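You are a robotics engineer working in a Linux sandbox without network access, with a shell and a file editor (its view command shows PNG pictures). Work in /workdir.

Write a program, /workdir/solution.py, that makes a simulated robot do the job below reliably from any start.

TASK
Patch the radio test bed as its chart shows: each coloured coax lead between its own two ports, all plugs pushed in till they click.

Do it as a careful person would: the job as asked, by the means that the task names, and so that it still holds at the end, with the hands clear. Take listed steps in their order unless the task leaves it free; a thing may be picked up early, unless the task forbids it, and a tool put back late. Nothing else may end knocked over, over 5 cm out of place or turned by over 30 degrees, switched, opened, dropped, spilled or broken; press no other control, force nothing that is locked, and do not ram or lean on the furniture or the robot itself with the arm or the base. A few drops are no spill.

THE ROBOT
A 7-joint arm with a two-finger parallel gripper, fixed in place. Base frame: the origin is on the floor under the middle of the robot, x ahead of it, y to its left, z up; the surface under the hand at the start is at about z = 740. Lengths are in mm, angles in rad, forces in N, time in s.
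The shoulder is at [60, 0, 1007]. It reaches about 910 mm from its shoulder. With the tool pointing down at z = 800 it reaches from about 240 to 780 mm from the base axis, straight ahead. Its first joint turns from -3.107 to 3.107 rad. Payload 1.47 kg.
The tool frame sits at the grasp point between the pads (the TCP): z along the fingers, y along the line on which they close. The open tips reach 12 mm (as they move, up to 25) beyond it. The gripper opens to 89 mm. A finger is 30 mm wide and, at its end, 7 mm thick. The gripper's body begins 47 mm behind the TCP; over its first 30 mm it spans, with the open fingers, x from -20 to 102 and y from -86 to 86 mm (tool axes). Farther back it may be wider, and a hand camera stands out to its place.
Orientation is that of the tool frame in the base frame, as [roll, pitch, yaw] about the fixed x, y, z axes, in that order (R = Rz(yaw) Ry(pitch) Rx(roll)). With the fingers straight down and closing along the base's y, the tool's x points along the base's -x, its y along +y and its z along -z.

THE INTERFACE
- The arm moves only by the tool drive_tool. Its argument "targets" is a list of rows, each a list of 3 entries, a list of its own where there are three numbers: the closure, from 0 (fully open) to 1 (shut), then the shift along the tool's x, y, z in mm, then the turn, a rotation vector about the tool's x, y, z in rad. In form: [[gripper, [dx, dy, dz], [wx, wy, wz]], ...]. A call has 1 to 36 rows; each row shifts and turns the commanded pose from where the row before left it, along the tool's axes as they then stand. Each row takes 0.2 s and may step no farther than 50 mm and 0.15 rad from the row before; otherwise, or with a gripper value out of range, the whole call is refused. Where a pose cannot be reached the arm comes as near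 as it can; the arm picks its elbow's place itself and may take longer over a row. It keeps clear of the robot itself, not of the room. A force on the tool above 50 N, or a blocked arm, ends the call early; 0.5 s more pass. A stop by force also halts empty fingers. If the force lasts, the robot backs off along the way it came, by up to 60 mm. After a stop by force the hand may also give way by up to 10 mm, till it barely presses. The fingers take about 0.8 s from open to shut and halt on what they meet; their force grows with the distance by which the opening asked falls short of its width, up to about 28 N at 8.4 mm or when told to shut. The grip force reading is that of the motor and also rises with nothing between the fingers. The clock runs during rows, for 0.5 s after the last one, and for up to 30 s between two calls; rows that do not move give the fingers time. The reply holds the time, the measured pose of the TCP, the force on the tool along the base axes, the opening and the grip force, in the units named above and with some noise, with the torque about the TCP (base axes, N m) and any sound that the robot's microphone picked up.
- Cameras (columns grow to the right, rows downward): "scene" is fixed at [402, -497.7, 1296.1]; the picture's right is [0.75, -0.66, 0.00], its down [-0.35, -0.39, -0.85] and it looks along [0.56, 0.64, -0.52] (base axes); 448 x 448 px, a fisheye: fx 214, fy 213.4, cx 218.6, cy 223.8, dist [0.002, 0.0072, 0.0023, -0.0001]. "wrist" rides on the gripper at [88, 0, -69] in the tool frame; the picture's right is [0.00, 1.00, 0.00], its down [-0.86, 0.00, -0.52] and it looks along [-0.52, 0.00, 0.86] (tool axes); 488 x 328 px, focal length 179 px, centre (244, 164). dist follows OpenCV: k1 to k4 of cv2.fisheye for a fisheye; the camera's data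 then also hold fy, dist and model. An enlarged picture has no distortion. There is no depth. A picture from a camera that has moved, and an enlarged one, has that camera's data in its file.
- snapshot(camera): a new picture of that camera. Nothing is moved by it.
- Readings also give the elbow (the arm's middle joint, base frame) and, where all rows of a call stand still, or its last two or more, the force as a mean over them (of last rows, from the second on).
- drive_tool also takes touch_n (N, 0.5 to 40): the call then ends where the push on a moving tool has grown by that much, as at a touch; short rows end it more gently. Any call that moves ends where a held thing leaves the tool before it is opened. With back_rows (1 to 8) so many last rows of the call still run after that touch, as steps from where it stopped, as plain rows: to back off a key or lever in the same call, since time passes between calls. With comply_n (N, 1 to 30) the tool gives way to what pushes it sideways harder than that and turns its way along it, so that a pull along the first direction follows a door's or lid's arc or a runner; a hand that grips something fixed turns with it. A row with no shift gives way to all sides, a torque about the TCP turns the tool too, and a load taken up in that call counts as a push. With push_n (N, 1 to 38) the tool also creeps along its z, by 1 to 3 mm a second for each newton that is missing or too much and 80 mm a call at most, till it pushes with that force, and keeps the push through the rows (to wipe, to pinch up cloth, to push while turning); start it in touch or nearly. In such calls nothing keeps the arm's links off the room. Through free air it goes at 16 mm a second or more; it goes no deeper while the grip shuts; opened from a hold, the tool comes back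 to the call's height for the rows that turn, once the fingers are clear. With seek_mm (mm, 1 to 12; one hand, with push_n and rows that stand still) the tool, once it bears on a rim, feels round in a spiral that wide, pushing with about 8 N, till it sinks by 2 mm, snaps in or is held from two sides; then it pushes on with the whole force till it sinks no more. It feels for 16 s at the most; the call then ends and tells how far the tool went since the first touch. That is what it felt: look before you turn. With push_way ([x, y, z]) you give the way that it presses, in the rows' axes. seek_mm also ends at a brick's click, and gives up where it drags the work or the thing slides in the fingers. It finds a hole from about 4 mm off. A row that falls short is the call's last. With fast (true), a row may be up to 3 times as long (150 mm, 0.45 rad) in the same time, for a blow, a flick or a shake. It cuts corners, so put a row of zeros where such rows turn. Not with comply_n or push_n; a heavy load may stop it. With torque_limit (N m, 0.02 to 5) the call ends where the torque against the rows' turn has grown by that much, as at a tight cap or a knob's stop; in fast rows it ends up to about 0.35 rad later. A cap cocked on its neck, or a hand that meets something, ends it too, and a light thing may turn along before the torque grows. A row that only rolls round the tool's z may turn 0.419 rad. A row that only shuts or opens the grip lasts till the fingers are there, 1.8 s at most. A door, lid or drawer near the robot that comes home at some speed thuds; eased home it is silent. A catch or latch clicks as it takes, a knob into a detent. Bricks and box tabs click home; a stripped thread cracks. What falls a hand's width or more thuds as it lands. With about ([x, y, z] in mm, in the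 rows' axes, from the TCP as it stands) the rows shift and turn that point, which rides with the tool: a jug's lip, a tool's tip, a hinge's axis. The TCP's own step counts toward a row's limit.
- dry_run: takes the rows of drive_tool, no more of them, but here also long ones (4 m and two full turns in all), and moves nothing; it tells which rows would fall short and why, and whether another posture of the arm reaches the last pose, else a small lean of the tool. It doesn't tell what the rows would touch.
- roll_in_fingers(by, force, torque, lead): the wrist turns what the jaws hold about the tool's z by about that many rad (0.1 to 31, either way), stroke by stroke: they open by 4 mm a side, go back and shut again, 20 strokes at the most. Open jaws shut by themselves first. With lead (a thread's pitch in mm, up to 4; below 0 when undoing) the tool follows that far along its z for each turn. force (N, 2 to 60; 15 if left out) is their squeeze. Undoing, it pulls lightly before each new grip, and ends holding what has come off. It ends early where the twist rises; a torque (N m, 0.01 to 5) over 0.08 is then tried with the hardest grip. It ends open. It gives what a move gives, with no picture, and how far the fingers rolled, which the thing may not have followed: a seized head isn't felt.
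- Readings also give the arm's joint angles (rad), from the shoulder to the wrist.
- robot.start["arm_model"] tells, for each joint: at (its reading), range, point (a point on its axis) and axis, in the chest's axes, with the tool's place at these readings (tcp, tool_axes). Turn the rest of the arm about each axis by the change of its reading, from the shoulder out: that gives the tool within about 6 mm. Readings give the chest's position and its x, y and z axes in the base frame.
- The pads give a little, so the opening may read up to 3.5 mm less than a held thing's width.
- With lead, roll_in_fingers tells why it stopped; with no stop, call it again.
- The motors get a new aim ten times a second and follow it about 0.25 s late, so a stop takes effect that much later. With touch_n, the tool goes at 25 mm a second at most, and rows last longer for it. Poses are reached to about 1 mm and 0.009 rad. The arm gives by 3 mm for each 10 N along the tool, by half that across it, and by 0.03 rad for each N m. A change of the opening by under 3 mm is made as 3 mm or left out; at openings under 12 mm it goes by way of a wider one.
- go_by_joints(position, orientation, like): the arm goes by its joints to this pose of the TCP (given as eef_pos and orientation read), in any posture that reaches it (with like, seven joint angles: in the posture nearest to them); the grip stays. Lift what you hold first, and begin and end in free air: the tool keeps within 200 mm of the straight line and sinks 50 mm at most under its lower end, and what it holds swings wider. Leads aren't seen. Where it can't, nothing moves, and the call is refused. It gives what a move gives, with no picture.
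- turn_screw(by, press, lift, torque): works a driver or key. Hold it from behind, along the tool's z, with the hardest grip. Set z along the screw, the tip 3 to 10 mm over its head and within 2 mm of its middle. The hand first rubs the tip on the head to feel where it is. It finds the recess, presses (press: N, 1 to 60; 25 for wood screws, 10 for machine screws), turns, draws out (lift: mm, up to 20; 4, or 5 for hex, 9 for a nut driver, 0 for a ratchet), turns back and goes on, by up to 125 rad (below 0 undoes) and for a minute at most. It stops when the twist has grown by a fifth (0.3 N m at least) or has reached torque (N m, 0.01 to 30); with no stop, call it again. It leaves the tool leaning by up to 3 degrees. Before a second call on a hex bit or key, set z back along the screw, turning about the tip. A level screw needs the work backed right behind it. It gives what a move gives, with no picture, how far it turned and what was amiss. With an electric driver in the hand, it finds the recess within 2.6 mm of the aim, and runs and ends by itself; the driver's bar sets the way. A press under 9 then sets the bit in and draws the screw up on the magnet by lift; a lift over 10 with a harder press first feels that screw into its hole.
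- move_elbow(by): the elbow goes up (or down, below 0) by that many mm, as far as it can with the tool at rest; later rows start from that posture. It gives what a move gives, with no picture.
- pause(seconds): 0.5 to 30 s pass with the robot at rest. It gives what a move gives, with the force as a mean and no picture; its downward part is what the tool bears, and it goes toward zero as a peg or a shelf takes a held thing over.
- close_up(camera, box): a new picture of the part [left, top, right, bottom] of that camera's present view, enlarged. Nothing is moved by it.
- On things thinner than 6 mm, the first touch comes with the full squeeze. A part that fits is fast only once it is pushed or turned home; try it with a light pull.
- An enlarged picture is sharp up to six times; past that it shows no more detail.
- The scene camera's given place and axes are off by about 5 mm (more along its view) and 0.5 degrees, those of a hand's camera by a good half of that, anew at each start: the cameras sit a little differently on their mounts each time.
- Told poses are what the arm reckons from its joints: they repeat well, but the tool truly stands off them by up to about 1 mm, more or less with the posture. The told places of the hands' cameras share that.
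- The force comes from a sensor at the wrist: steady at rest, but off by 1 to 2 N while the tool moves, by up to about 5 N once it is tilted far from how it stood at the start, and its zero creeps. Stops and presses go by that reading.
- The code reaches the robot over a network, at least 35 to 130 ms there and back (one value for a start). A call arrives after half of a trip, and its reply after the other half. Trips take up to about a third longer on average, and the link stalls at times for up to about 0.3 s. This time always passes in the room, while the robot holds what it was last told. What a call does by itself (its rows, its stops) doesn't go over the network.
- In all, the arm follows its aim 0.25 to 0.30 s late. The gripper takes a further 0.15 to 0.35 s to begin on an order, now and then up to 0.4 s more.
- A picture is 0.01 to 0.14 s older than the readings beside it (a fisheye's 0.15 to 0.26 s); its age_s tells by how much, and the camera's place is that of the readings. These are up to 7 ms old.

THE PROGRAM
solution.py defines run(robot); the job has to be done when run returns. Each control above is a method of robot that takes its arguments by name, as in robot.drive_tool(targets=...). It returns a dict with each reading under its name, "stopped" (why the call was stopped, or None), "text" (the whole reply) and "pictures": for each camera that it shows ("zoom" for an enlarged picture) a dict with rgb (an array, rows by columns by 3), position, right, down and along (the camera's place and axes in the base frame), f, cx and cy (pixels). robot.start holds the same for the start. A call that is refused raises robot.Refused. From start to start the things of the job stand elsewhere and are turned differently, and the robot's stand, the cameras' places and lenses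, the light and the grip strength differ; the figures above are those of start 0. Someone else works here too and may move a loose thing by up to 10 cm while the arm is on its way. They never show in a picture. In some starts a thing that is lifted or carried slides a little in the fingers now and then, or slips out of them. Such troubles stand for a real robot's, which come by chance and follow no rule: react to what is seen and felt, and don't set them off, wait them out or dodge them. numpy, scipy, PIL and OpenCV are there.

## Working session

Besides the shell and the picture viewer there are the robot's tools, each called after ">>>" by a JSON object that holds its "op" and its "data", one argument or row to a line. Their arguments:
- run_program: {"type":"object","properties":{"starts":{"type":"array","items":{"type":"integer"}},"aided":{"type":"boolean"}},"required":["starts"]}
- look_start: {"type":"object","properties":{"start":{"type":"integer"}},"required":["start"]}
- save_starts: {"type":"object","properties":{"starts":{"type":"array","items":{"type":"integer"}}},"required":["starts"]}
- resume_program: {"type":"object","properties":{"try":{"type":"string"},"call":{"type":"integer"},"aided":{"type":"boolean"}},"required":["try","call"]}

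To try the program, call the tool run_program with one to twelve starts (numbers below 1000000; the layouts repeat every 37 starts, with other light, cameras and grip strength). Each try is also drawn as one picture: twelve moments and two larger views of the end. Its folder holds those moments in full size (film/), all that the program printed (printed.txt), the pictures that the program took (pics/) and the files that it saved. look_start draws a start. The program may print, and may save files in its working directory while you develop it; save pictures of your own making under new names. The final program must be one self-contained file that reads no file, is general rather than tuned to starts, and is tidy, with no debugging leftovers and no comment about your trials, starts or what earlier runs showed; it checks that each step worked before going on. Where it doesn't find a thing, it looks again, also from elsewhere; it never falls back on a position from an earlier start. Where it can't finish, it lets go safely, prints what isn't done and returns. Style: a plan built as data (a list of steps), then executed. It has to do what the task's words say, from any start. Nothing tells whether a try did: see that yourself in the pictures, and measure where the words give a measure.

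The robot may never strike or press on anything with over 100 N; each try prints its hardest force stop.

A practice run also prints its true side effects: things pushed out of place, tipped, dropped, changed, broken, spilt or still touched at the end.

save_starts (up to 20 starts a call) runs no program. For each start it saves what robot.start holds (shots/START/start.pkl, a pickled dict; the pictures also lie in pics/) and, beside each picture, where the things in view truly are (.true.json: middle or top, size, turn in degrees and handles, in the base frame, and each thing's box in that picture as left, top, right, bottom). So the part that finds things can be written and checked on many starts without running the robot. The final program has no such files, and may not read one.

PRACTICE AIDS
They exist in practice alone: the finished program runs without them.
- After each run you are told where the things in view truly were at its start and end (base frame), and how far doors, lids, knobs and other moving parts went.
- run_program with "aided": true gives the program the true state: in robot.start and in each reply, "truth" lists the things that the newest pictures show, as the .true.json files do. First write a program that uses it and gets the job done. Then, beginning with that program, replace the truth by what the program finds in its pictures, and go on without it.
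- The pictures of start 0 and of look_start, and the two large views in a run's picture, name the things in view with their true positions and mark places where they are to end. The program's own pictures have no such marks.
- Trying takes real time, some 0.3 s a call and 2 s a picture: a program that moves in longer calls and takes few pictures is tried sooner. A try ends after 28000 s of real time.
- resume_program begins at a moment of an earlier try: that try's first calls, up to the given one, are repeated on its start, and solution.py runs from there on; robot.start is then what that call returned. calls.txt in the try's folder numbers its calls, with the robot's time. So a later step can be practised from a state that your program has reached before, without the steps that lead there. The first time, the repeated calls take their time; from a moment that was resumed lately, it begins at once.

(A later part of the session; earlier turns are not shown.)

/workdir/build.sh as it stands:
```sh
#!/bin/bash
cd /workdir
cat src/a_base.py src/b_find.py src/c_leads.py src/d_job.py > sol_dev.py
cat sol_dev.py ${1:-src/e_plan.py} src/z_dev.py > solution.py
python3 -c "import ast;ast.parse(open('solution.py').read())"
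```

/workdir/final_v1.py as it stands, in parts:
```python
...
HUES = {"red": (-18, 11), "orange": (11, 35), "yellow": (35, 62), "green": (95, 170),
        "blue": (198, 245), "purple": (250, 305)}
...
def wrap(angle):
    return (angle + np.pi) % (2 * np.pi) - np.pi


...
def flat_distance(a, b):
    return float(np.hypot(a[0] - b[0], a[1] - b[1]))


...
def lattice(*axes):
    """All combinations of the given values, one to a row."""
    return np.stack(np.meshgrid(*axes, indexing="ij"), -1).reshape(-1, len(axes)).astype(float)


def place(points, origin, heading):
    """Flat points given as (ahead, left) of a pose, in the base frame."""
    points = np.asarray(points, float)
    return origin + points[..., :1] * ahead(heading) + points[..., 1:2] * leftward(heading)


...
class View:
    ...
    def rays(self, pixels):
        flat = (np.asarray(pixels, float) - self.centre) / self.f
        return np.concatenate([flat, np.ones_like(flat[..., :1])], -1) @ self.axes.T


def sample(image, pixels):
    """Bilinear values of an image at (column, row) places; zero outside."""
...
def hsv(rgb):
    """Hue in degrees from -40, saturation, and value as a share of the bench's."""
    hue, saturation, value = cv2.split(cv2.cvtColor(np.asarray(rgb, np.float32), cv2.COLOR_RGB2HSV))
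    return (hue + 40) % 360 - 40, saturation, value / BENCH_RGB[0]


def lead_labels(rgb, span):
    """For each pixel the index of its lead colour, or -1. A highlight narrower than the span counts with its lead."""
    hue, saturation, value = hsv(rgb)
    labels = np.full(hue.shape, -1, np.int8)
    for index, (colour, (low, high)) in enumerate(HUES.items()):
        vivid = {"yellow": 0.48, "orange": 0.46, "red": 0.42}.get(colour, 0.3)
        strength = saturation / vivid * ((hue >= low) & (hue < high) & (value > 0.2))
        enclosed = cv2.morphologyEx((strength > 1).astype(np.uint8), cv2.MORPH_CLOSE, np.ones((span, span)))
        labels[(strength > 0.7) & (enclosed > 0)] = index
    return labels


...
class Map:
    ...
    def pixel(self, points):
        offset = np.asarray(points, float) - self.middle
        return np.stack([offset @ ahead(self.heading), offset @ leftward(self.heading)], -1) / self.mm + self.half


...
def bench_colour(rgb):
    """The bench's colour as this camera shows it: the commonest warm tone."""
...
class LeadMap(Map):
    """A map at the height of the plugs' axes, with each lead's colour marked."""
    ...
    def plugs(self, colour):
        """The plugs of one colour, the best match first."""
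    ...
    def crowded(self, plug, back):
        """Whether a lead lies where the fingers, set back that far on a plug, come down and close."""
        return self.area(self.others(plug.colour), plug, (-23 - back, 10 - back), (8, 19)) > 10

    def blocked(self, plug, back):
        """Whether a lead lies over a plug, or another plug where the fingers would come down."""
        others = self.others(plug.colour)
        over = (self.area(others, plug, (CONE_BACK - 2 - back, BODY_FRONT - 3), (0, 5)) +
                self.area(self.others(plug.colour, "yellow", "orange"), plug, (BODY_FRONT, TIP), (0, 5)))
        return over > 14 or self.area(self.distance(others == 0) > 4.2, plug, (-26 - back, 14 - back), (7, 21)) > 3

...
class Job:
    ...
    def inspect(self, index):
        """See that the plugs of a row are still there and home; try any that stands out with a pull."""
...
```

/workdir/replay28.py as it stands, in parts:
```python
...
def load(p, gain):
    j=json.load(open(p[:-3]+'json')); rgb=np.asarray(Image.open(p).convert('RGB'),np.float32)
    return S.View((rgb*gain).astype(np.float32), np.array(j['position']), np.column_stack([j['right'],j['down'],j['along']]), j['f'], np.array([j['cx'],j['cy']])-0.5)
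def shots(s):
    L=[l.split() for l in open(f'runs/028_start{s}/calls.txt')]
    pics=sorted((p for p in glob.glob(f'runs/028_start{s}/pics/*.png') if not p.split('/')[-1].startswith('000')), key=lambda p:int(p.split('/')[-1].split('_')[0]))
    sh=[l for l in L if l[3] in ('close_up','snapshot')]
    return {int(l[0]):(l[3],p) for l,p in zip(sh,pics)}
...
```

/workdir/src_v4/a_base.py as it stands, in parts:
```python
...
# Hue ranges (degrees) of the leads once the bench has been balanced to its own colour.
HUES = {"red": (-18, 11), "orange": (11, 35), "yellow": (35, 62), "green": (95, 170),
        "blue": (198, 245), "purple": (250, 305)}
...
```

View /workdir/dbg24.png

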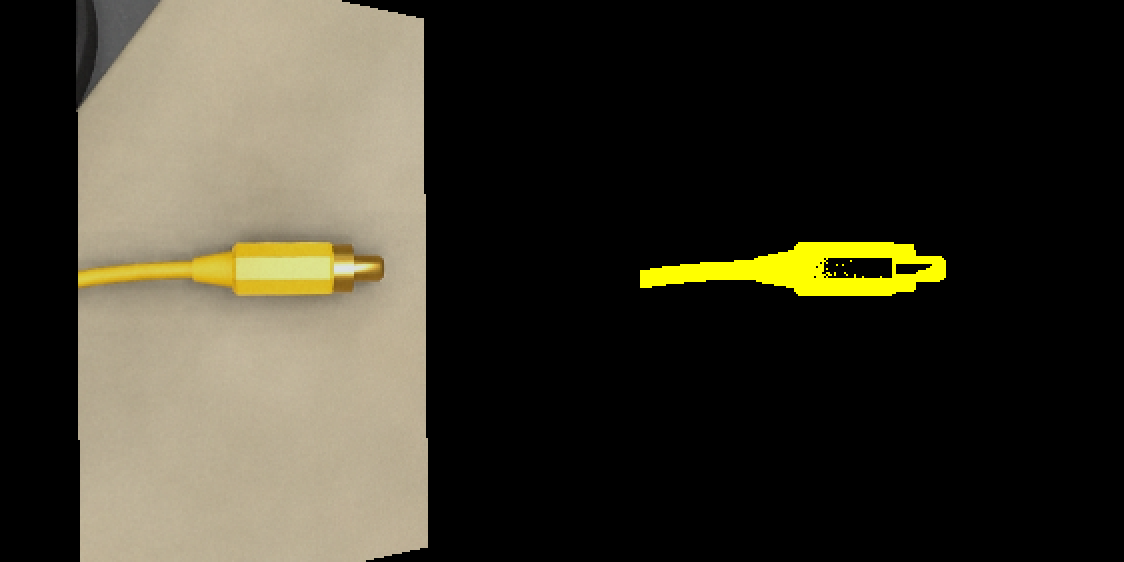

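```bash
cd /workdir && nproc && cat > hue_test.py <<'EOF'
import glob, pickle, sys, json, numpy as np, cv2
from multiprocessing import Pool
from PIL import Image
import final_v1 as S
from replay28 import load, shots
cv2.setNumThreads(1)
def cases():
    out=[]
    for d in sorted(glob.glob('runs/02[0-7]_start*')):
        try: log=pickle.load(open(d+'/log.pkl','rb'))['log']
        except Exception: continue
        pics=sorted((p for p in glob.glob(d+'/pics/*.png') if not p.split('/')[-1].startswith('000')), key=lambda p:int(p.split('/')[-1].split('_')[0]))
        if len(pics)!=len(log): continue
        out+=[(p,l['gain']) for p,l in zip(pics,log) if 'close_look' in l['tag']]
    for s in range(24,36):
        sh=shots(s); calls=sorted(sh)
        first=[p for c,(k,p) in sh.items() if k=='snapshot' and c<8][-1]
        gain=S.BENCH_RGB/S.bench_colour(load(first,1).rgb[:S.FREE_ROWS])
        for a,b in zip(calls,calls[1:]):
            ja,jb=(json.load(open(sh[c][1][:-3]+'json')) for c in (a,b))
            if ja['position'][2]>1250 and 930<jb['position'][2]<1010: out.append((sh[b][1],gain))
    return out
def one(case):
    p,gain=case
    v=load(p,gain)
    ray=v.rays(np.array(v.rgb.shape[1::-1])/2); mid=v.position+ray*(746.3-v.position[2])/ray[2]
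    res=[]
    for top in (62,80):
        S.HUES['yellow']=(35,top)
        flat=S.LeadMap([v],mid,0.0,(70,70),0.5)
        res.append([(c,q.middle,q.heading,flat.crowded(q,0),flat.blocked(q,0)) for c in S.COLOURS for q in flat.plugs(c) if S.flat_distance(q.middle,mid)<25])
    stat=None
    for c,m,h,*_ in res[1]:
        if c=='yellow':
            px=S.sample(flat.rgb,flat.pixel(S.place(S.lattice(np.arange(-10,9),[-1,0,1]),m,h)))
            hh,ss,vv=S.hsv(px[None]); stat=(np.median(hh),np.median(ss),np.median(vv))
    return p,res,stat
if __name__=='__main__':
    C=cases(); print(len(C),'close looks')
    with Pool() as pool: R=pool.map(one,C,chunksize=8)
    pickle.dump(R,open('hue_test.pkl','wb'))
    for p,(a,b),stat in R:
        if [x[0] for x in a]!=[x[0] for x in b]: print('FOUND',p,[x[0] for x in a],[x[0] for x in b],stat)
        else:
            for x,y in zip(a,b):
                dd,dh=S.flat_distance(x[1],y[1]),abs(S.wrap(x[2]-y[2]))
                if dd>0.5 or dh>0.03 or x[3:]!=y[3:]: print('DIFF',p,x[0],round(dd,2),round(dh,3),x[3:],y[3:],stat)
    st=np.array([s for _,_,s in R if s]); print(len(st),'yellow; hue',np.percentile(st[:,0],[0,50,90,97,100]).round(1),'sat',np.percentile(st[:,1],[0,2,10,50]).round(2))
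    print('none found:',[p for p,(a,b),_ in R if not b])
EOF
OMP_NUM_THREADS=1 timeout 560 python3 hue_test.py 2>&1 | tail -50
```

```text
2
330 close looks
FOUND runs/028_start24/pics/446_zoom.png [] ['yellow'] (np.float32(63.112854), np.float32(0.38253582), np.float64(1.2837609377774326))
54 yellow; hue [41.7 43.8 47.8 57.5 63.1] sat [0.38 0.39 0.52 0.62]
none found: []
```

```bash
cd /workdir && cat > hue_test2.py <<'EOF'
import pickle, numpy as np, cv2, inspect
from multiprocessing import Pool
import final_v1 as S
from hue_test import cases, load
SRC=inspect.getsource(S.lead_labels)
def variant(top,share):
    S.HUES['yellow']=(35,top); exec(SRC.replace('strength > 0.7',f'strength > {share}'),S.__dict__)
def one(case):
    p,gain,ref=case
    out=[]
    for boost in (1.0,1.15,1.3):
        v=load(p,1); v.rgb=(np.clip(v.rgb*boost,0,255)*gain/boost).astype(np.float32)
        row=[]
        for top,share in ((62,0.7),(80,0.7),(80,0.55)):
            variant(top,share)
            flat=S.LeadMap([v],ref[1],0.0,(70,70),0.5)
            q=[q for q in flat.plugs(ref[0]) if S.flat_distance(q.middle,ref[1])<10]
            row.append((S.flat_distance(q[0].middle,ref[1]),abs(S.wrap(q[0].heading-ref[2]))) if q else (99,9))
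        out.append(row)
    return out
if __name__=='__main__':
    R={p:b for p,(a,b),_ in pickle.load(open('hue_test.pkl','rb'))}
    C=[(p,g,x) for p,g in cases() for x in R[p]]
    C=[c for i,c in enumerate(C) if c[2][0]=='yellow' or i%3==0]
    with Pool() as pool: E=np.array(pool.map(one,C,chunksize=4))
    print(len(C))
    for b,boost in enumerate((1.0,1.15,1.3)):
        for k,name in enumerate(('62/0.7','80/0.7','80/0.55')):
            e=E[:,b,k]; ok=e[:,0]<50
            print(boost,name,'missed',[C[i][2][0] for i in np.flatnonzero(~ok)],'off>1mm',int((e[ok,0]>1).sum()),'max',e[ok].max(0).round(2))
EOF
OMP_NUM_THREADS=1 timeout 560 python3 hue_test2.py 2>&1 | tail
```

```text
145
1.0 62/0.7 missed ['yellow'] off>1mm 0 max [0.22 0.02]
1.0 80/0.7 missed [] off>1mm 0 max [0.22 0.02]
1.0 80/0.55 missed [] off>1mm 0 max [0.22 0.02]
1.15 62/0.7 missed ['orange', 'yellow', 'yellow', 'yellow', 'yellow'] off>1mm 0 max [0.22 0.02]
1.15 80/0.7 missed ['orange', 'yellow'] off>1mm 0 max [0.22 0.02]
1.15 80/0.55 missed ['orange'] off>1mm 0 max [0.22 0.02]
1.3 62/0.7 missed ['yellow', 'yellow', 'orange', 'orange', 'yellow', 'yellow', 'yellow', 'yellow', 'yellow', 'orange'] off>1mm 0 max [0.24 0.02]
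1.3 80/0.7 missed ['orange', 'orange', 'yellow', 'yellow', 'yellow', 'orange'] off>1mm 0 max [0.24 0.02]
1.3 80/0.55 missed ['orange', 'orange', 'yellow', 'yellow', 'orange'] off>1mm 0 max [0.24 0.02]
```

```bash
cd /workdir && sed -i 's/"yellow": (35, 62)/"yellow": (35, 80)/' src/a_base.py && grep -n '"yellow": (35' src/a_base.py && ./build.sh && df -h /workdir | tail -1
```

```text
52:HUES = {"red": (-18, 11), "orange": (11, 35), "yellow": (35, 80), "green": (95, 170),
/dev/vda        252G  2.6G   79G   4% /
```

>>> {"op": "run_program", "data": {
  "starts": [61,63,67,68,71,100,104,108,141,145,65,72]
}}

```text
start 61: the program ran to its end; ended at 709 s after 482 calls; force stops 0; side effects: none; picture: runs/030_start61/film.png
truly, at the start (base frame, mm): red coax lead middle [231.0, 554.0, 743.0]; red coax plug middle [166.0, 719.0, 746.0], turned -6.0 degrees; red coax plug middle [389.0, 477.0, 746.0], turned -86.0 degrees; yellow coax lead middle [141.0, 386.0, 741.0]; yellow coax plug middle [58.0, 543.0, 746.0], turned 0.0 degrees; yellow coax plug middle [307.0, 323.0, 746.0], turned -82.0 degrees; blue coax lead middle [145.0, 613.0, 745.0]; blue coax plug middle [51.0, 755.0, 746.0], turned 1.0 degrees; blue coax plug middle [313.0, 596.0, 746.0], turned -62.0 degrees; green coax lead middle [436.0, 301.0, 743.0]; green coax plug middle [316.0, 433.0, 746.0], turned 15.0 degrees; green coax plug middle [612.0, 280.0, 746.0], turned -67.0 degrees; orange coax lead middle [597.0, 187.0, 749.0]; orange coax plug middle [501.0, 335.0, 746.0], turned 4.0 degrees; orange coax plug middle [767.0, 137.0, 746.0], turned -78.0 degrees; purple coax lead middle [450.0, 221.0, 744.0]
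truly, at the end (base frame, mm): red coax lead middle [215.0, 602.0, 767.0]; red coax plug middle [179.0, 746.0, 780.0], turned -46.0 degrees; red coax plug middle [366.0, 565.0, 779.0], turned -49.0 degrees; yellow coax lead middle [203.0, 587.0, 765.0]; yellow coax plug middle [209.0, 713.0, 780.0], turned -48.0 degrees; yellow coax plug middle [335.0, 596.0, 780.0], turned -46.0 degrees; blue coax lead middle [256.0, 545.0, 759.0]; blue coax plug middle [240.0, 679.0, 779.0], turned -47.0 degrees; blue coax plug middle [398.0, 533.0, 779.0], turned -46.0 degrees; green coax lead middle [497.0, 343.0, 765.0]; green coax plug middle [451.0, 478.0, 780.0], turned -45.0 degrees; green coax plug middle [651.0, 327.0, 780.0], turned -45.0 degrees; orange coax lead middle [527.0, 312.0, 765.0]; orange coax plug middle [482.0, 446.0, 780.0], turned -45.0 degrees; orange coax plug middle [683.0, 296.0, 779.0], turned -47.0 degrees; purple coax lead middle [500.0, 311.0, 764.0]
All leads are plugged in as the chart shows.

start 63: the program ran to its end; ended at 693 s after 465 calls; force stops 0; side effects: none; picture: runs/030_start63/film.png
truly, at the start (base frame, mm): red coax lead middle [299.0, 447.0, 743.0]; red coax plug middle [215.0, 603.0, 746.0], turned 0.0 degrees; red coax plug middle [466.0, 386.0, 746.0], turned -82.0 degrees; yellow coax lead middle [163.0, 337.0, 743.0]; yellow coax plug middle [77.0, 492.0, 746.0], turned 0.0 degrees; yellow coax plug middle [330.0, 276.0, 746.0], turned -82.0 degrees; blue coax lead middle [207.0, 449.0, 744.0]; blue coax plug middle [96.0, 587.0, 746.0], turned 10.0 degrees; blue coax plug middle [381.0, 417.0, 747.0], turned -72.0 degrees; green coax lead middle [612.0, 130.0, 743.0]; green coax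 plug middle [558.0, 299.0, 746.0], turned -11.0 degrees; orange coax lead middle [457.0, 49.0, 743.0]; orange coax plug middle [399.0, 216.0, 746.0], turned -9.0 degrees; orange coax plug middle [611.0, -40.0, 746.0], turned -91.0 degrees; purple coax lead middle [493.0, 143.0, 743.0]; purple coax plug middle [405.0, 297.0, 746.0], turned 1.0 degrees
truly, at the end (base frame, mm): red coax lead middle [308.0, 460.0, 763.0]; red coax plug middle [275.0, 601.0, 780.0], turned -47.0 degrees; red coax plug middle [457.0, 433.0, 779.0], turned -47.0 degrees; yellow coax lead middle [297.0, 447.0, 762.0]; yellow coax plug middle [305.0, 568.0, 780.0], turned -47.0 degrees; yellow coax plug middle [426.0, 465.0, 779.0], turned -45.0 degrees; blue coax lead middle [349.0, 404.0, 761.0]; blue coax plug middle [335.0, 535.0, 780.0], turned -47.0 degrees; blue coax plug middle [489.0, 401.0, 780.0], turned -45.0 degrees; green coax lead middle [570.0, 191.0, 765.0]; green coax plug middle [542.0, 347.0, 779.0], turned -43.0 degrees; green coax plug middle [705.0, 141.0, 780.0], turned -40.0 degrees; orange coax lead middle [603.0, 159.0, 773.0]; orange coax plug middle [574.0, 315.0, 780.0], turned -44.0 degrees; orange coax plug middle [739.0, 112.0, 780.0], turned -40.0 degrees; purple coax lead middle [565.0, 160.0, 760.0]
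All leads are plugged in as the chart shows.

start 67: the program ran to its end; ended at 1027 s after 712 calls; force stops 0; side effects: none; picture: runs/030_start67/film.png
truly, at the start (base frame, mm): red coax lead middle [150.0, 511.0, 744.0]; red coax plug middle [107.0, 673.0, 746.0], turned -21.0 degrees; red coax plug middle [306.0, 436.0, 746.0], turned -87.0 degrees; yellow coax lead middle [173.0, 456.0, 745.0]; yellow coax plug middle [142.0, 625.0, 747.0], turned -22.0 degrees; yellow coax plug middle [320.0, 366.0, 746.0], turned -90.0 degrees; blue coax lead middle [116.0, 568.0, 743.0]; blue coax plug middle [64.0, 735.0, 746.0], turned -16.0 degrees; green coax lead middle [549.0, 130.0, 743.0]; green coax plug middle [459.0, 282.0, 746.0], turned 2.0 degrees; green coax plug middle [717.0, 74.0, 746.0], turned -80.0 degrees; orange coax lead middle [323.0, 97.0, 743.0]; orange coax plug middle [470.0, -2.0, 746.0], turned -96.0 degrees; purple coax lead middle [438.0, 119.0, 743.0]; purple coax plug middle [364.0, 281.0, 746.0], turned -4.0 degrees; purple coax plug middle [599.0, 46.0, 746.0], turned -86.0 degrees
truly, at the end (base frame, mm): red coax lead middle [186.0, 481.0, 771.0]; red coax plug middle [148.0, 630.0, 779.0], turned -46.0 degrees; red coax plug middle [334.0, 450.0, 780.0], turned -45.0 degrees; yellow coax lead middle [194.0, 461.0, 774.0]; yellow coax plug middle [176.0, 596.0, 779.0], turned -49.0 degrees; yellow coax plug middle [303.0, 479.0, 779.0], turned -40.0 degrees; blue coax lead middle [228.0, 449.0, 773.0]; blue coax plug middle [206.0, 562.0, 780.0], turned -49.0 degrees; blue coax plug middle [366.0, 418.0, 778.0], turned -44.0 degrees; green coax lead middle [447.0, 229.0, 761.0]; green coax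 plug middle [423.0, 367.0, 780.0], turned -42.0 degrees; green coax plug middle [599.0, 205.0, 779.0], turned -59.0 degrees; orange coax lead middle [473.0, 194.0, 767.0]; orange coax plug middle [455.0, 336.0, 780.0], turned -42.0 degrees; orange coax plug middle [622.0, 167.0, 780.0], turned -58.0 degrees; purple coax lead middle [459.0, 205.0, 761.0]
All leads are plugged in as the chart shows.

start 68: the program ran to its end; ended at 777 s after 550 calls; force stops 0; side effects: none; picture: runs/030_start68/film.png
truly, at the start (base frame, mm): red coax lead middle [416.0, 234.0, 743.0]; red coax plug middle [492.0, 395.0, 746.0], turned -53.0 degrees; red coax plug middle [464.0, 63.0, 746.0], turned -136.0 degrees; yellow coax lead middle [268.0, 223.0, 743.0]; yellow coax plug middle [326.0, 390.0, 746.0], turned -48.0 degrees; yellow coax plug middle [333.0, 58.0, 746.0], turned -130.0 degrees; blue coax lead middle [430.0, 327.0, 745.0]; blue coax plug middle [513.0, 483.0, 746.0], turned -57.0 degrees; blue coax plug middle [472.0, 155.0, 746.0], turned -138.0 degrees; green coax lead middle [421.0, -302.0, 743.0]; green coax plug middle [435.0, -126.0, 746.0], turned -33.0 degrees; green coax plug middle [526.0, -445.0, 746.0], turned -115.0 degrees; orange coax lead middle [213.0, -154.0, 738.0]; orange coax plug middle [272.0, 13.0, 746.0], turned -48.0 degrees; orange coax plug middle [275.0, -319.0, 746.0], turned -130.0 degrees; purple coax lead middle [335.0, -285.0, 743.0]
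truly, at the end (base frame, mm): red coax lead middle [429.0, 215.0, 765.0]; red coax plug middle [516.0, 340.0, 780.0], turned -94.0 degrees; red coax plug middle [497.0, 82.0, 780.0], turned -91.0 degrees; yellow coax lead middle [408.0, 216.0, 762.0]; yellow coax plug middle [511.0, 295.0, 780.0], turned -95.0 degrees; yellow coax plug middle [496.0, 127.0, 780.0], turned -90.0 degrees; blue coax lead middle [413.0, 147.0, 763.0]; blue coax plug middle [508.0, 250.0, 779.0], turned -94.0 degrees; blue coax plug middle [497.0, 37.0, 780.0], turned -90.0 degrees; green coax lead middle [414.0, -160.0, 762.0]; green coax plug middle [496.0, -39.0, 779.0], turned -88.0 degrees; green coax plug middle [498.0, -285.0, 779.0], turned -96.0 degrees; orange coax lead middle [412.0, -204.0, 769.0]; orange coax plug middle [497.0, -83.0, 780.0], turned -89.0 degrees; orange coax plug middle [494.0, -330.0, 780.0], turned -95.0 degrees; purple coax lead middle [399.0, -183.0, 760.0]
All leads are plugged in as the chart shows.

start 71: the program ran to its end; ended at 941 s after 695 calls; force stops 0; side effects: none; picture: runs/030_start71/film.png
truly, at the start (base frame, mm): red coax lead middle [442.0, 247.0, 745.0]; red coax plug middle [526.0, 402.0, 746.0], turned -56.0 degrees; red coax plug middle [484.0, 75.0, 746.0], turned -138.0 degrees; yellow coax lead middle [245.0, 171.0, 743.0]; yellow coax plug middle [330.0, 327.0, 746.0], turned -57.0 degrees; yellow coax plug middle [284.0, -2.0, 746.0], turned -139.0 degrees; blue coax lead middle [435.0, 144.0, 743.0]; blue coax plug middle [516.0, 302.0, 746.0], turned -53.0 degrees; blue coax plug middle [478.0, -26.0, 746.0], turned -137.0 degrees; green coax lead middle [446.0, -328.0, 743.0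]; green coax plug middle [470.0, -159.0, 746.0], turned -38.0 degrees; orange coax lead middle [251.0, -262.0, 743.0]; orange coax plug middle [328.0, -102.0, 747.0], turned -54.0 degrees; purple coax lead middle [328.0, -209.0, 743.0]; purple coax plug middle [348.0, -32.0, 746.0], turned -35.0 degrees; purple coax plug middle [428.0, -355.0, 746.0], turned -117.0 degrees
truly, at the end (base frame, mm): red coax lead middle [447.0, 165.0, 761.0]; red coax plug middle [541.0, 287.0, 779.0], turned -84.0 degrees; red coax plug middle [519.0, 40.0, 779.0], turned -95.0 degrees; yellow coax lead middle [436.0, 166.0, 760.0]; yellow coax plug middle [544.0, 243.0, 780.0], turned -85.0 degrees; yellow coax plug middle [522.0, 84.0, 780.0], turned -93.0 degrees; blue coax lead middle [442.0, 100.0, 759.0]; blue coax plug middle [549.0, 198.0, 780.0], turned -85.0 degrees; blue coax plug middle [516.0, -6.0, 779.0], turned -93.0 degrees; green coax lead middle [444.0, -201.0, 764.0]; green coax plug middle [513.0, -82.0, 779.0], turned -91.0 degrees; green coax plug middle [529.0, -336.0, 779.0], turned -97.0 degrees; orange coax lead middle [438.0, -252.0, 764.0]; orange coax plug middle [510.0, -127.0, 779.0], turned -91.0 degrees; orange coax plug middle [525.0, -381.0, 780.0], turned -96.0 degrees; purple coax lead middle [421.0, -231.0, 761.0]
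All leads are plugged in as the chart shows.

start 100: the program ran to its end; ended at 776 s after 523 calls; force stops 0; side effects: none; picture: runs/030_start100/film.png
truly, at the start (base frame, mm): red coax lead middle [299.0, 447.0, 743.0]; red coax plug middle [215.0, 603.0, 746.0], turned 0.0 degrees; red coax plug middle [466.0, 386.0, 746.0], turned -82.0 degrees; yellow coax lead middle [163.0, 337.0, 743.0]; yellow coax plug middle [77.0, 492.0, 746.0], turned 0.0 degrees; yellow coax plug middle [330.0, 276.0, 746.0], turned -82.0 degrees; blue coax lead middle [207.0, 449.0, 744.0]; blue coax plug middle [96.0, 587.0, 746.0], turned 10.0 degrees; blue coax plug middle [381.0, 417.0, 747.0], turned -72.0 degrees; green coax lead middle [612.0, 130.0, 743.0]; green coax plug middle [558.0, 299.0, 746.0], turned -11.0 degrees; green coax plug middle [764.0, 38.0, 746.0], turned -93.0 degrees; orange coax lead middle [457.0, 49.0, 743.0]; orange coax plug middle [399.0, 216.0, 746.0], turned -9.0 degrees; orange coax plug middle [611.0, -40.0, 746.0], turned -91.0 degrees; purple coax lead middle [493.0, 143.0, 743.0]
truly, at the end (base frame, mm): red coax lead middle [309.0, 459.0, 764.0]; red coax plug middle [275.0, 600.0, 779.0], turned -46.0 degrees; red coax plug middle [457.0, 433.0, 780.0], turned -46.0 degrees; yellow coax lead middle [296.0, 448.0, 762.0]; yellow coax plug middle [305.0, 568.0, 780.0], turned -48.0 degrees; yellow coax plug middle [425.0, 464.0, 780.0], turned -46.0 degrees; blue coax lead middle [348.0, 404.0, 759.0]; blue coax plug middle [336.0, 535.0, 780.0], turned -47.0 degrees; blue coax plug middle [489.0, 401.0, 779.0], turned -45.0 degrees; green coax lead middle [569.0, 191.0, 765.0]; green coax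 plug middle [542.0, 346.0, 780.0], turned -44.0 degrees; green coax plug middle [704.0, 140.0, 780.0], turned -42.0 degrees; orange coax lead middle [602.0, 160.0, 773.0]; orange coax plug middle [574.0, 315.0, 780.0], turned -45.0 degrees; orange coax plug middle [739.0, 111.0, 780.0], turned -40.0 degrees; purple coax lead middle [566.0, 160.0, 760.0]
All leads are plugged in as the chart shows.

start 104: the program ran to its end; ended at 922 s after 599 calls; force stops 0; side effects: none; picture: runs/030_start104/film.png
truly, at the start (base frame, mm): red coax lead middle [150.0, 511.0, 744.0]; red coax plug middle [107.0, 673.0, 746.0], turned -21.0 degrees; red coax plug middle [306.0, 436.0, 746.0], turned -87.0 degrees; yellow coax lead middle [173.0, 456.0, 745.0]; yellow coax plug middle [142.0, 625.0, 747.0], turned -22.0 degrees; yellow coax plug middle [320.0, 366.0, 746.0], turned -90.0 degrees; blue coax lead middle [116.0, 568.0, 743.0]; blue coax plug middle [64.0, 735.0, 746.0], turned -16.0 degrees; blue coax plug middle [266.0, 467.0, 746.0], turned -100.0 degrees; green coax lead middle [549.0, 130.0, 743.0]; green coax plug middle [459.0, 282.0, 746.0], turned 2.0 degrees; green coax plug middle [717.0, 74.0, 746.0], turned -80.0 degrees; orange coax lead middle [323.0, 97.0, 743.0]; orange coax plug middle [277.0, 269.0, 746.0], turned -14.0 degrees; orange coax plug middle [470.0, -2.0, 746.0], turned -96.0 degrees; purple coax lead middle [438.0, 119.0, 743.0]
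truly, at the end (base frame, mm): red coax lead middle [184.0, 487.0, 765.0]; red coax plug middle [147.0, 631.0, 780.0], turned -48.0 degrees; red coax plug middle [333.0, 450.0, 779.0], turned -47.0 degrees; yellow coax lead middle [165.0, 477.0, 759.0]; yellow coax plug middle [175.0, 596.0, 780.0], turned -49.0 degrees; yellow coax plug middle [301.0, 480.0, 779.0], turned -45.0 degrees; blue coax lead middle [221.0, 432.0, 763.0]; blue coax plug middle [205.0, 562.0, 780.0], turned -50.0 degrees; blue coax plug middle [367.0, 419.0, 780.0], turned -44.0 degrees; green coax lead middle [447.0, 229.0, 761.0]; green coax plug middle [423.0, 367.0, 780.0], turned -43.0 degrees; green coax plug middle [599.0, 206.0, 780.0], turned -59.0 degrees; orange coax lead middle [472.0, 195.0, 767.0]; orange coax plug middle [455.0, 337.0, 780.0], turned -43.0 degrees; orange coax plug middle [622.0, 167.0, 780.0], turned -59.0 degrees; purple coax lead middle [458.0, 205.0, 761.0]
All leads are plugged in as the chart shows.

start 108: the program ran to its end; ended at 905 s after 658 calls; force stops 0; side effects: none; picture: runs/030_start108/film.png
truly, at the start (base frame, mm): red coax lead middle [442.0, 247.0, 745.0]; red coax plug middle [526.0, 402.0, 746.0], turned -56.0 degrees; red coax plug middle [484.0, 75.0, 746.0], turned -138.0 degrees; yellow coax lead middle [245.0, 171.0, 743.0]; yellow coax plug middle [330.0, 327.0, 746.0], turned -57.0 degrees; yellow coax plug middle [284.0, -2.0, 746.0], turned -139.0 degrees; blue coax lead middle [435.0, 144.0, 743.0]; blue coax plug middle [516.0, 302.0, 746.0], turned -53.0 degrees; blue coax plug middle [478.0, -26.0, 746.0], turned -137.0 degrees; green coax lead middle [446.0, -328.0, 743.0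]; green coax plug middle [470.0, -159.0, 746.0], turned -38.0 degrees; green coax plug middle [534.0, -485.0, 746.0], turned -120.0 degrees; orange coax lead middle [251.0, -262.0, 743.0]; orange coax plug middle [328.0, -102.0, 747.0], turned -54.0 degrees; orange coax plug middle [298.0, -433.0, 746.0], turned -136.0 degrees; purple coax lead middle [328.0, -209.0, 743.0]
truly, at the end (base frame, mm): red coax lead middle [447.0, 165.0, 761.0]; red coax plug middle [541.0, 287.0, 779.0], turned -83.0 degrees; red coax plug middle [519.0, 40.0, 779.0], turned -95.0 degrees; yellow coax lead middle [436.0, 167.0, 762.0]; yellow coax plug middle [545.0, 243.0, 780.0], turned -85.0 degrees; yellow coax plug middle [521.0, 84.0, 780.0], turned -93.0 degrees; blue coax lead middle [442.0, 99.0, 760.0]; blue coax plug middle [548.0, 198.0, 780.0], turned -84.0 degrees; blue coax plug middle [517.0, -6.0, 779.0], turned -93.0 degrees; green coax lead middle [445.0, -200.0, 765.0]; green coax plug middle [513.0, -81.0, 780.0], turned -92.0 degrees; green coax plug middle [529.0, -336.0, 780.0], turned -97.0 degrees; orange coax lead middle [438.0, -252.0, 764.0]; orange coax plug middle [510.0, -127.0, 779.0], turned -91.0 degrees; orange coax plug middle [525.0, -381.0, 780.0], turned -96.0 degrees; purple coax lead middle [421.0, -231.0, 762.0]
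All leads are plugged in as the chart shows.

start 141: the program ran to its end; ended at 1213 s after 847 calls; force stops 0; side effects: none; picture: runs/030_start141/film.png
truly, at the start (base frame, mm): red coax lead middle [150.0, 511.0, 744.0]; red coax plug middle [107.0, 673.0, 746.0], turned -21.0 degrees; red coax plug middle [306.0, 436.0, 746.0], turned -87.0 degrees; yellow coax lead middle [173.0, 456.0, 745.0]; yellow coax plug middle [142.0, 625.0, 747.0], turned -22.0 degrees; yellow coax plug middle [320.0, 366.0, 746.0], turned -90.0 degrees; blue coax lead middle [116.0, 568.0, 743.0]; blue coax plug middle [64.0, 735.0, 746.0], turned -16.0 degrees; blue coax plug middle [266.0, 467.0, 746.0], turned -100.0 degrees; green coax lead middle [549.0, 130.0, 743.0]; green coax plug middle [459.0, 282.0, 746.0], turned 2.0 degrees; green coax plug middle [717.0, 74.0, 746.0], turned -80.0 degrees; orange coax lead middle [323.0, 97.0, 743.0]; orange coax plug middle [277.0, 269.0, 746.0], turned -14.0 degrees; orange coax plug middle [470.0, -2.0, 746.0], turned -96.0 degrees; purple coax lead middle [438.0, 119.0, 743.0]
truly, at the end (base frame, mm): red coax lead middle [206.0, 457.0, 768.0]; red coax plug middle [151.0, 607.0, 780.0], turned -39.0 degrees; red coax plug middle [335.0, 449.0, 779.0], turned -42.0 degrees; yellow coax lead middle [199.0, 447.0, 760.0]; yellow coax plug middle [183.0, 577.0, 779.0], turned -42.0 degrees; yellow coax plug middle [301.0, 480.0, 779.0], turned -45.0 degrees; blue coax lead middle [224.0, 423.0, 765.0]; blue coax plug middle [217.0, 548.0, 780.0], turned -43.0 degrees; blue coax plug middle [367.0, 419.0, 779.0], turned 130.0 degrees; green coax lead middle [447.0, 229.0, 761.0]; green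 coax plug middle [423.0, 367.0, 780.0], turned -43.0 degrees; green coax plug middle [599.0, 205.0, 780.0], turned -59.0 degrees; orange coax lead middle [472.0, 195.0, 767.0]; orange coax plug middle [455.0, 337.0, 780.0], turned -43.0 degrees; orange coax plug middle [622.0, 167.0, 780.0], turned -59.0 degrees; purple coax lead middle [458.0, 206.0, 761.0]
All leads are plugged in as the chart shows.

start 145: the program ran to its end; ended at 936 s after 662 calls; force stops 0; side effects: none; picture: runs/030_start145/film.png
truly, at the start (base frame, mm): red coax lead middle [442.0, 247.0, 745.0]; red coax plug middle [526.0, 402.0, 746.0], turned -56.0 degrees; red coax plug middle [484.0, 75.0, 746.0], turned -138.0 degrees; yellow coax lead middle [245.0, 171.0, 743.0]; yellow coax plug middle [330.0, 327.0, 746.0], turned -57.0 degrees; yellow coax plug middle [284.0, -2.0, 746.0], turned -139.0 degrees; blue coax lead middle [435.0, 144.0, 743.0]; blue coax plug middle [516.0, 302.0, 746.0], turned -53.0 degrees; blue coax plug middle [478.0, -26.0, 746.0], turned -137.0 degrees; green coax lead middle [446.0, -328.0, 743.0]; green coax plug middle [470.0, -159.0, 746.0], turned -38.0 degrees; orange coax lead middle [251.0, -262.0, 743.0]; orange coax plug middle [328.0, -102.0, 747.0], turned -54.0 degrees; purple coax lead middle [328.0, -209.0, 743.0]; purple coax plug middle [348.0, -32.0, 746.0], turned -35.0 degrees; transmitter middle [641.0, 252.0, 774.0], turned -85.0 degrees
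truly, at the end (base frame, mm): red coax lead middle [447.0, 164.0, 762.0]; red coax plug middle [540.0, 287.0, 779.0], turned -83.0 degrees; red coax plug middle [520.0, 39.0, 780.0], turned -94.0 degrees; yellow coax lead middle [436.0, 167.0, 761.0]; yellow coax plug middle [545.0, 243.0, 780.0], turned -85.0 degrees; yellow coax plug middle [522.0, 84.0, 780.0], turned -94.0 degrees; blue coax lead middle [442.0, 100.0, 760.0]; blue coax plug middle [549.0, 198.0, 780.0], turned -85.0 degrees; blue coax plug middle [517.0, -6.0, 780.0], turned -93.0 degrees; green coax lead middle [445.0, -200.0, 765.0]; green coax plug middle [513.0, -81.0, 780.0], turned -92.0 degrees; green coax plug middle [530.0, -336.0, 779.0], turned -97.0 degrees; orange coax lead middle [439.0, -251.0, 765.0]; orange coax plug middle [511.0, -126.0, 780.0], turned -92.0 degrees; orange coax plug middle [526.0, -381.0, 780.0], turned -96.0 degrees; purple coax lead middle [421.0, -231.0, 762.0]
All leads are plugged in as the chart shows.

start 65: the program ran to its end; ended at 829 s after 580 calls; force stops 0; side effects: none; picture: runs/030_start65/film.png
truly, at the start (base frame, mm): red coax lead middle [190.0, 508.0, 744.0]; red coax plug middle [117.0, 670.0, 746.0], turned -4.0 degrees; red coax plug middle [352.0, 435.0, 746.0], turned -86.0 degrees; yellow coax lead middle [126.0, 553.0, 743.0]; yellow coax plug middle [57.0, 717.0, 746.0], turned -4.0 degrees; yellow coax plug middle [285.0, 474.0, 746.0], turned -89.0 degrees; blue coax lead middle [224.0, 481.0, 745.0]; blue coax plug middle [173.0, 654.0, 746.0], turned -9.0 degrees; blue coax plug middle [368.0, 374.0, 746.0], turned -99.0 degrees; green coax lead middle [591.0, 166.0, 743.0]; green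 coax plug middle [480.0, 304.0, 746.0], turned 10.0 degrees; green coax plug middle [766.0, 134.0, 746.0], turned -72.0 degrees; orange coax lead middle [374.0, 81.0, 741.0]; orange coax plug middle [291.0, 237.0, 746.0], turned 0.0 degrees; orange coax plug middle [540.0, 18.0, 746.0], turned -82.0 degrees; purple coax lead middle [477.0, 115.0, 743.0]
truly, at the end (base frame, mm): red coax lead middle [220.0, 503.0, 766.0]; red coax plug middle [180.0, 653.0, 779.0], turned -39.0 degrees; red coax plug middle [365.0, 469.0, 780.0], turned -42.0 degrees; yellow coax lead middle [205.0, 492.0, 759.0]; yellow coax plug middle [211.0, 623.0, 780.0], turned -44.0 degrees; yellow coax plug middle [330.0, 498.0, 779.0], turned -40.0 degrees; blue coax lead middle [261.0, 451.0, 764.0]; blue coax plug middle [245.0, 592.0, 780.0], turned -43.0 degrees; blue coax plug middle [399.0, 440.0, 780.0], turned -41.0 degrees; green coax lead middle [485.0, 245.0, 762.0]; green coax plug middle [457.0, 391.0, 780.0], turned -40.0 degrees; green coax plug middle [632.0, 216.0, 779.0], turned -52.0 degrees; orange coax lead middle [514.0, 212.0, 768.0]; orange coax plug middle [490.0, 361.0, 780.0], turned -40.0 degrees; orange coax plug middle [660.0, 180.0, 780.0], turned -51.0 degrees; purple coax lead middle [492.0, 221.0, 761.0]
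All leads are plugged in as the chart shows.

start 72: the program ran to its end; ended at 775 s after 535 calls; force stops 0; side effects: none; picture: runs/030_start72/film.png
truly, at the start (base frame, mm): red coax lead middle [289.0, 450.0, 743.0]; red coax plug middle [441.0, 359.0, 746.0], turned -92.0 degrees; yellow coax lead middle [134.0, 397.0, 743.0]; yellow coax plug middle [90.0, 569.0, 746.0], turned -14.0 degrees; yellow coax plug middle [280.0, 296.0, 746.0], turned -96.0 degrees; blue coax lead middle [242.0, 472.0, 745.0]; blue coax plug middle [410.0, 418.0, 746.0], turned -76.0 degrees; green coax lead middle [645.0, 96.0, 743.0]; green coax plug middle [544.0, 242.0, 746.0], turned 6.0 degrees; orange coax lead middle [503.0, 16.0, 743.0]; orange coax plug middle [425.0, 175.0, 746.0], turned -3.0 degrees; orange coax plug middle [666.0, -54.0, 746.0], turned -85.0 degrees; purple coax lead middle [513.0, 150.0, 744.0]; purple coax plug middle [409.0, 293.0, 746.0], turned 8.0 degrees; purple coax plug middle [684.0, 120.0, 747.0], turned -69.0 degrees; channel emulator middle [574.0, 422.0, 774.0], turned -45.0 degrees
truly, at the end (base frame, mm): red coax lead middle [311.0, 454.0, 762.0]; red coax plug middle [296.0, 607.0, 780.0], turned -42.0 degrees; red coax plug middle [446.0, 412.0, 779.0], turned -47.0 degrees; yellow coax lead middle [300.0, 444.0, 762.0]; yellow coax plug middle [329.0, 577.0, 780.0], turned -42.0 degrees; yellow coax plug middle [415.0, 443.0, 780.0], turned -45.0 degrees; blue coax lead middle [353.0, 402.0, 762.0]; blue coax plug middle [363.0, 547.0, 780.0], turned -42.0 degrees; blue coax plug middle [479.0, 380.0, 779.0], turned -45.0 degrees; green coax lead middle [563.0, 179.0, 769.0]; green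 coax plug middle [533.0, 327.0, 780.0], turned -44.0 degrees; green coax plug middle [710.0, 144.0, 780.0], turned -47.0 degrees; orange coax lead middle [594.0, 146.0, 771.0]; orange coax plug middle [564.0, 295.0, 780.0], turned -44.0 degrees; orange coax plug middle [740.0, 110.0, 780.0], turned -47.0 degrees; purple coax lead middle [565.0, 150.0, 760.0]
All leads are plugged in as the chart shows.
```

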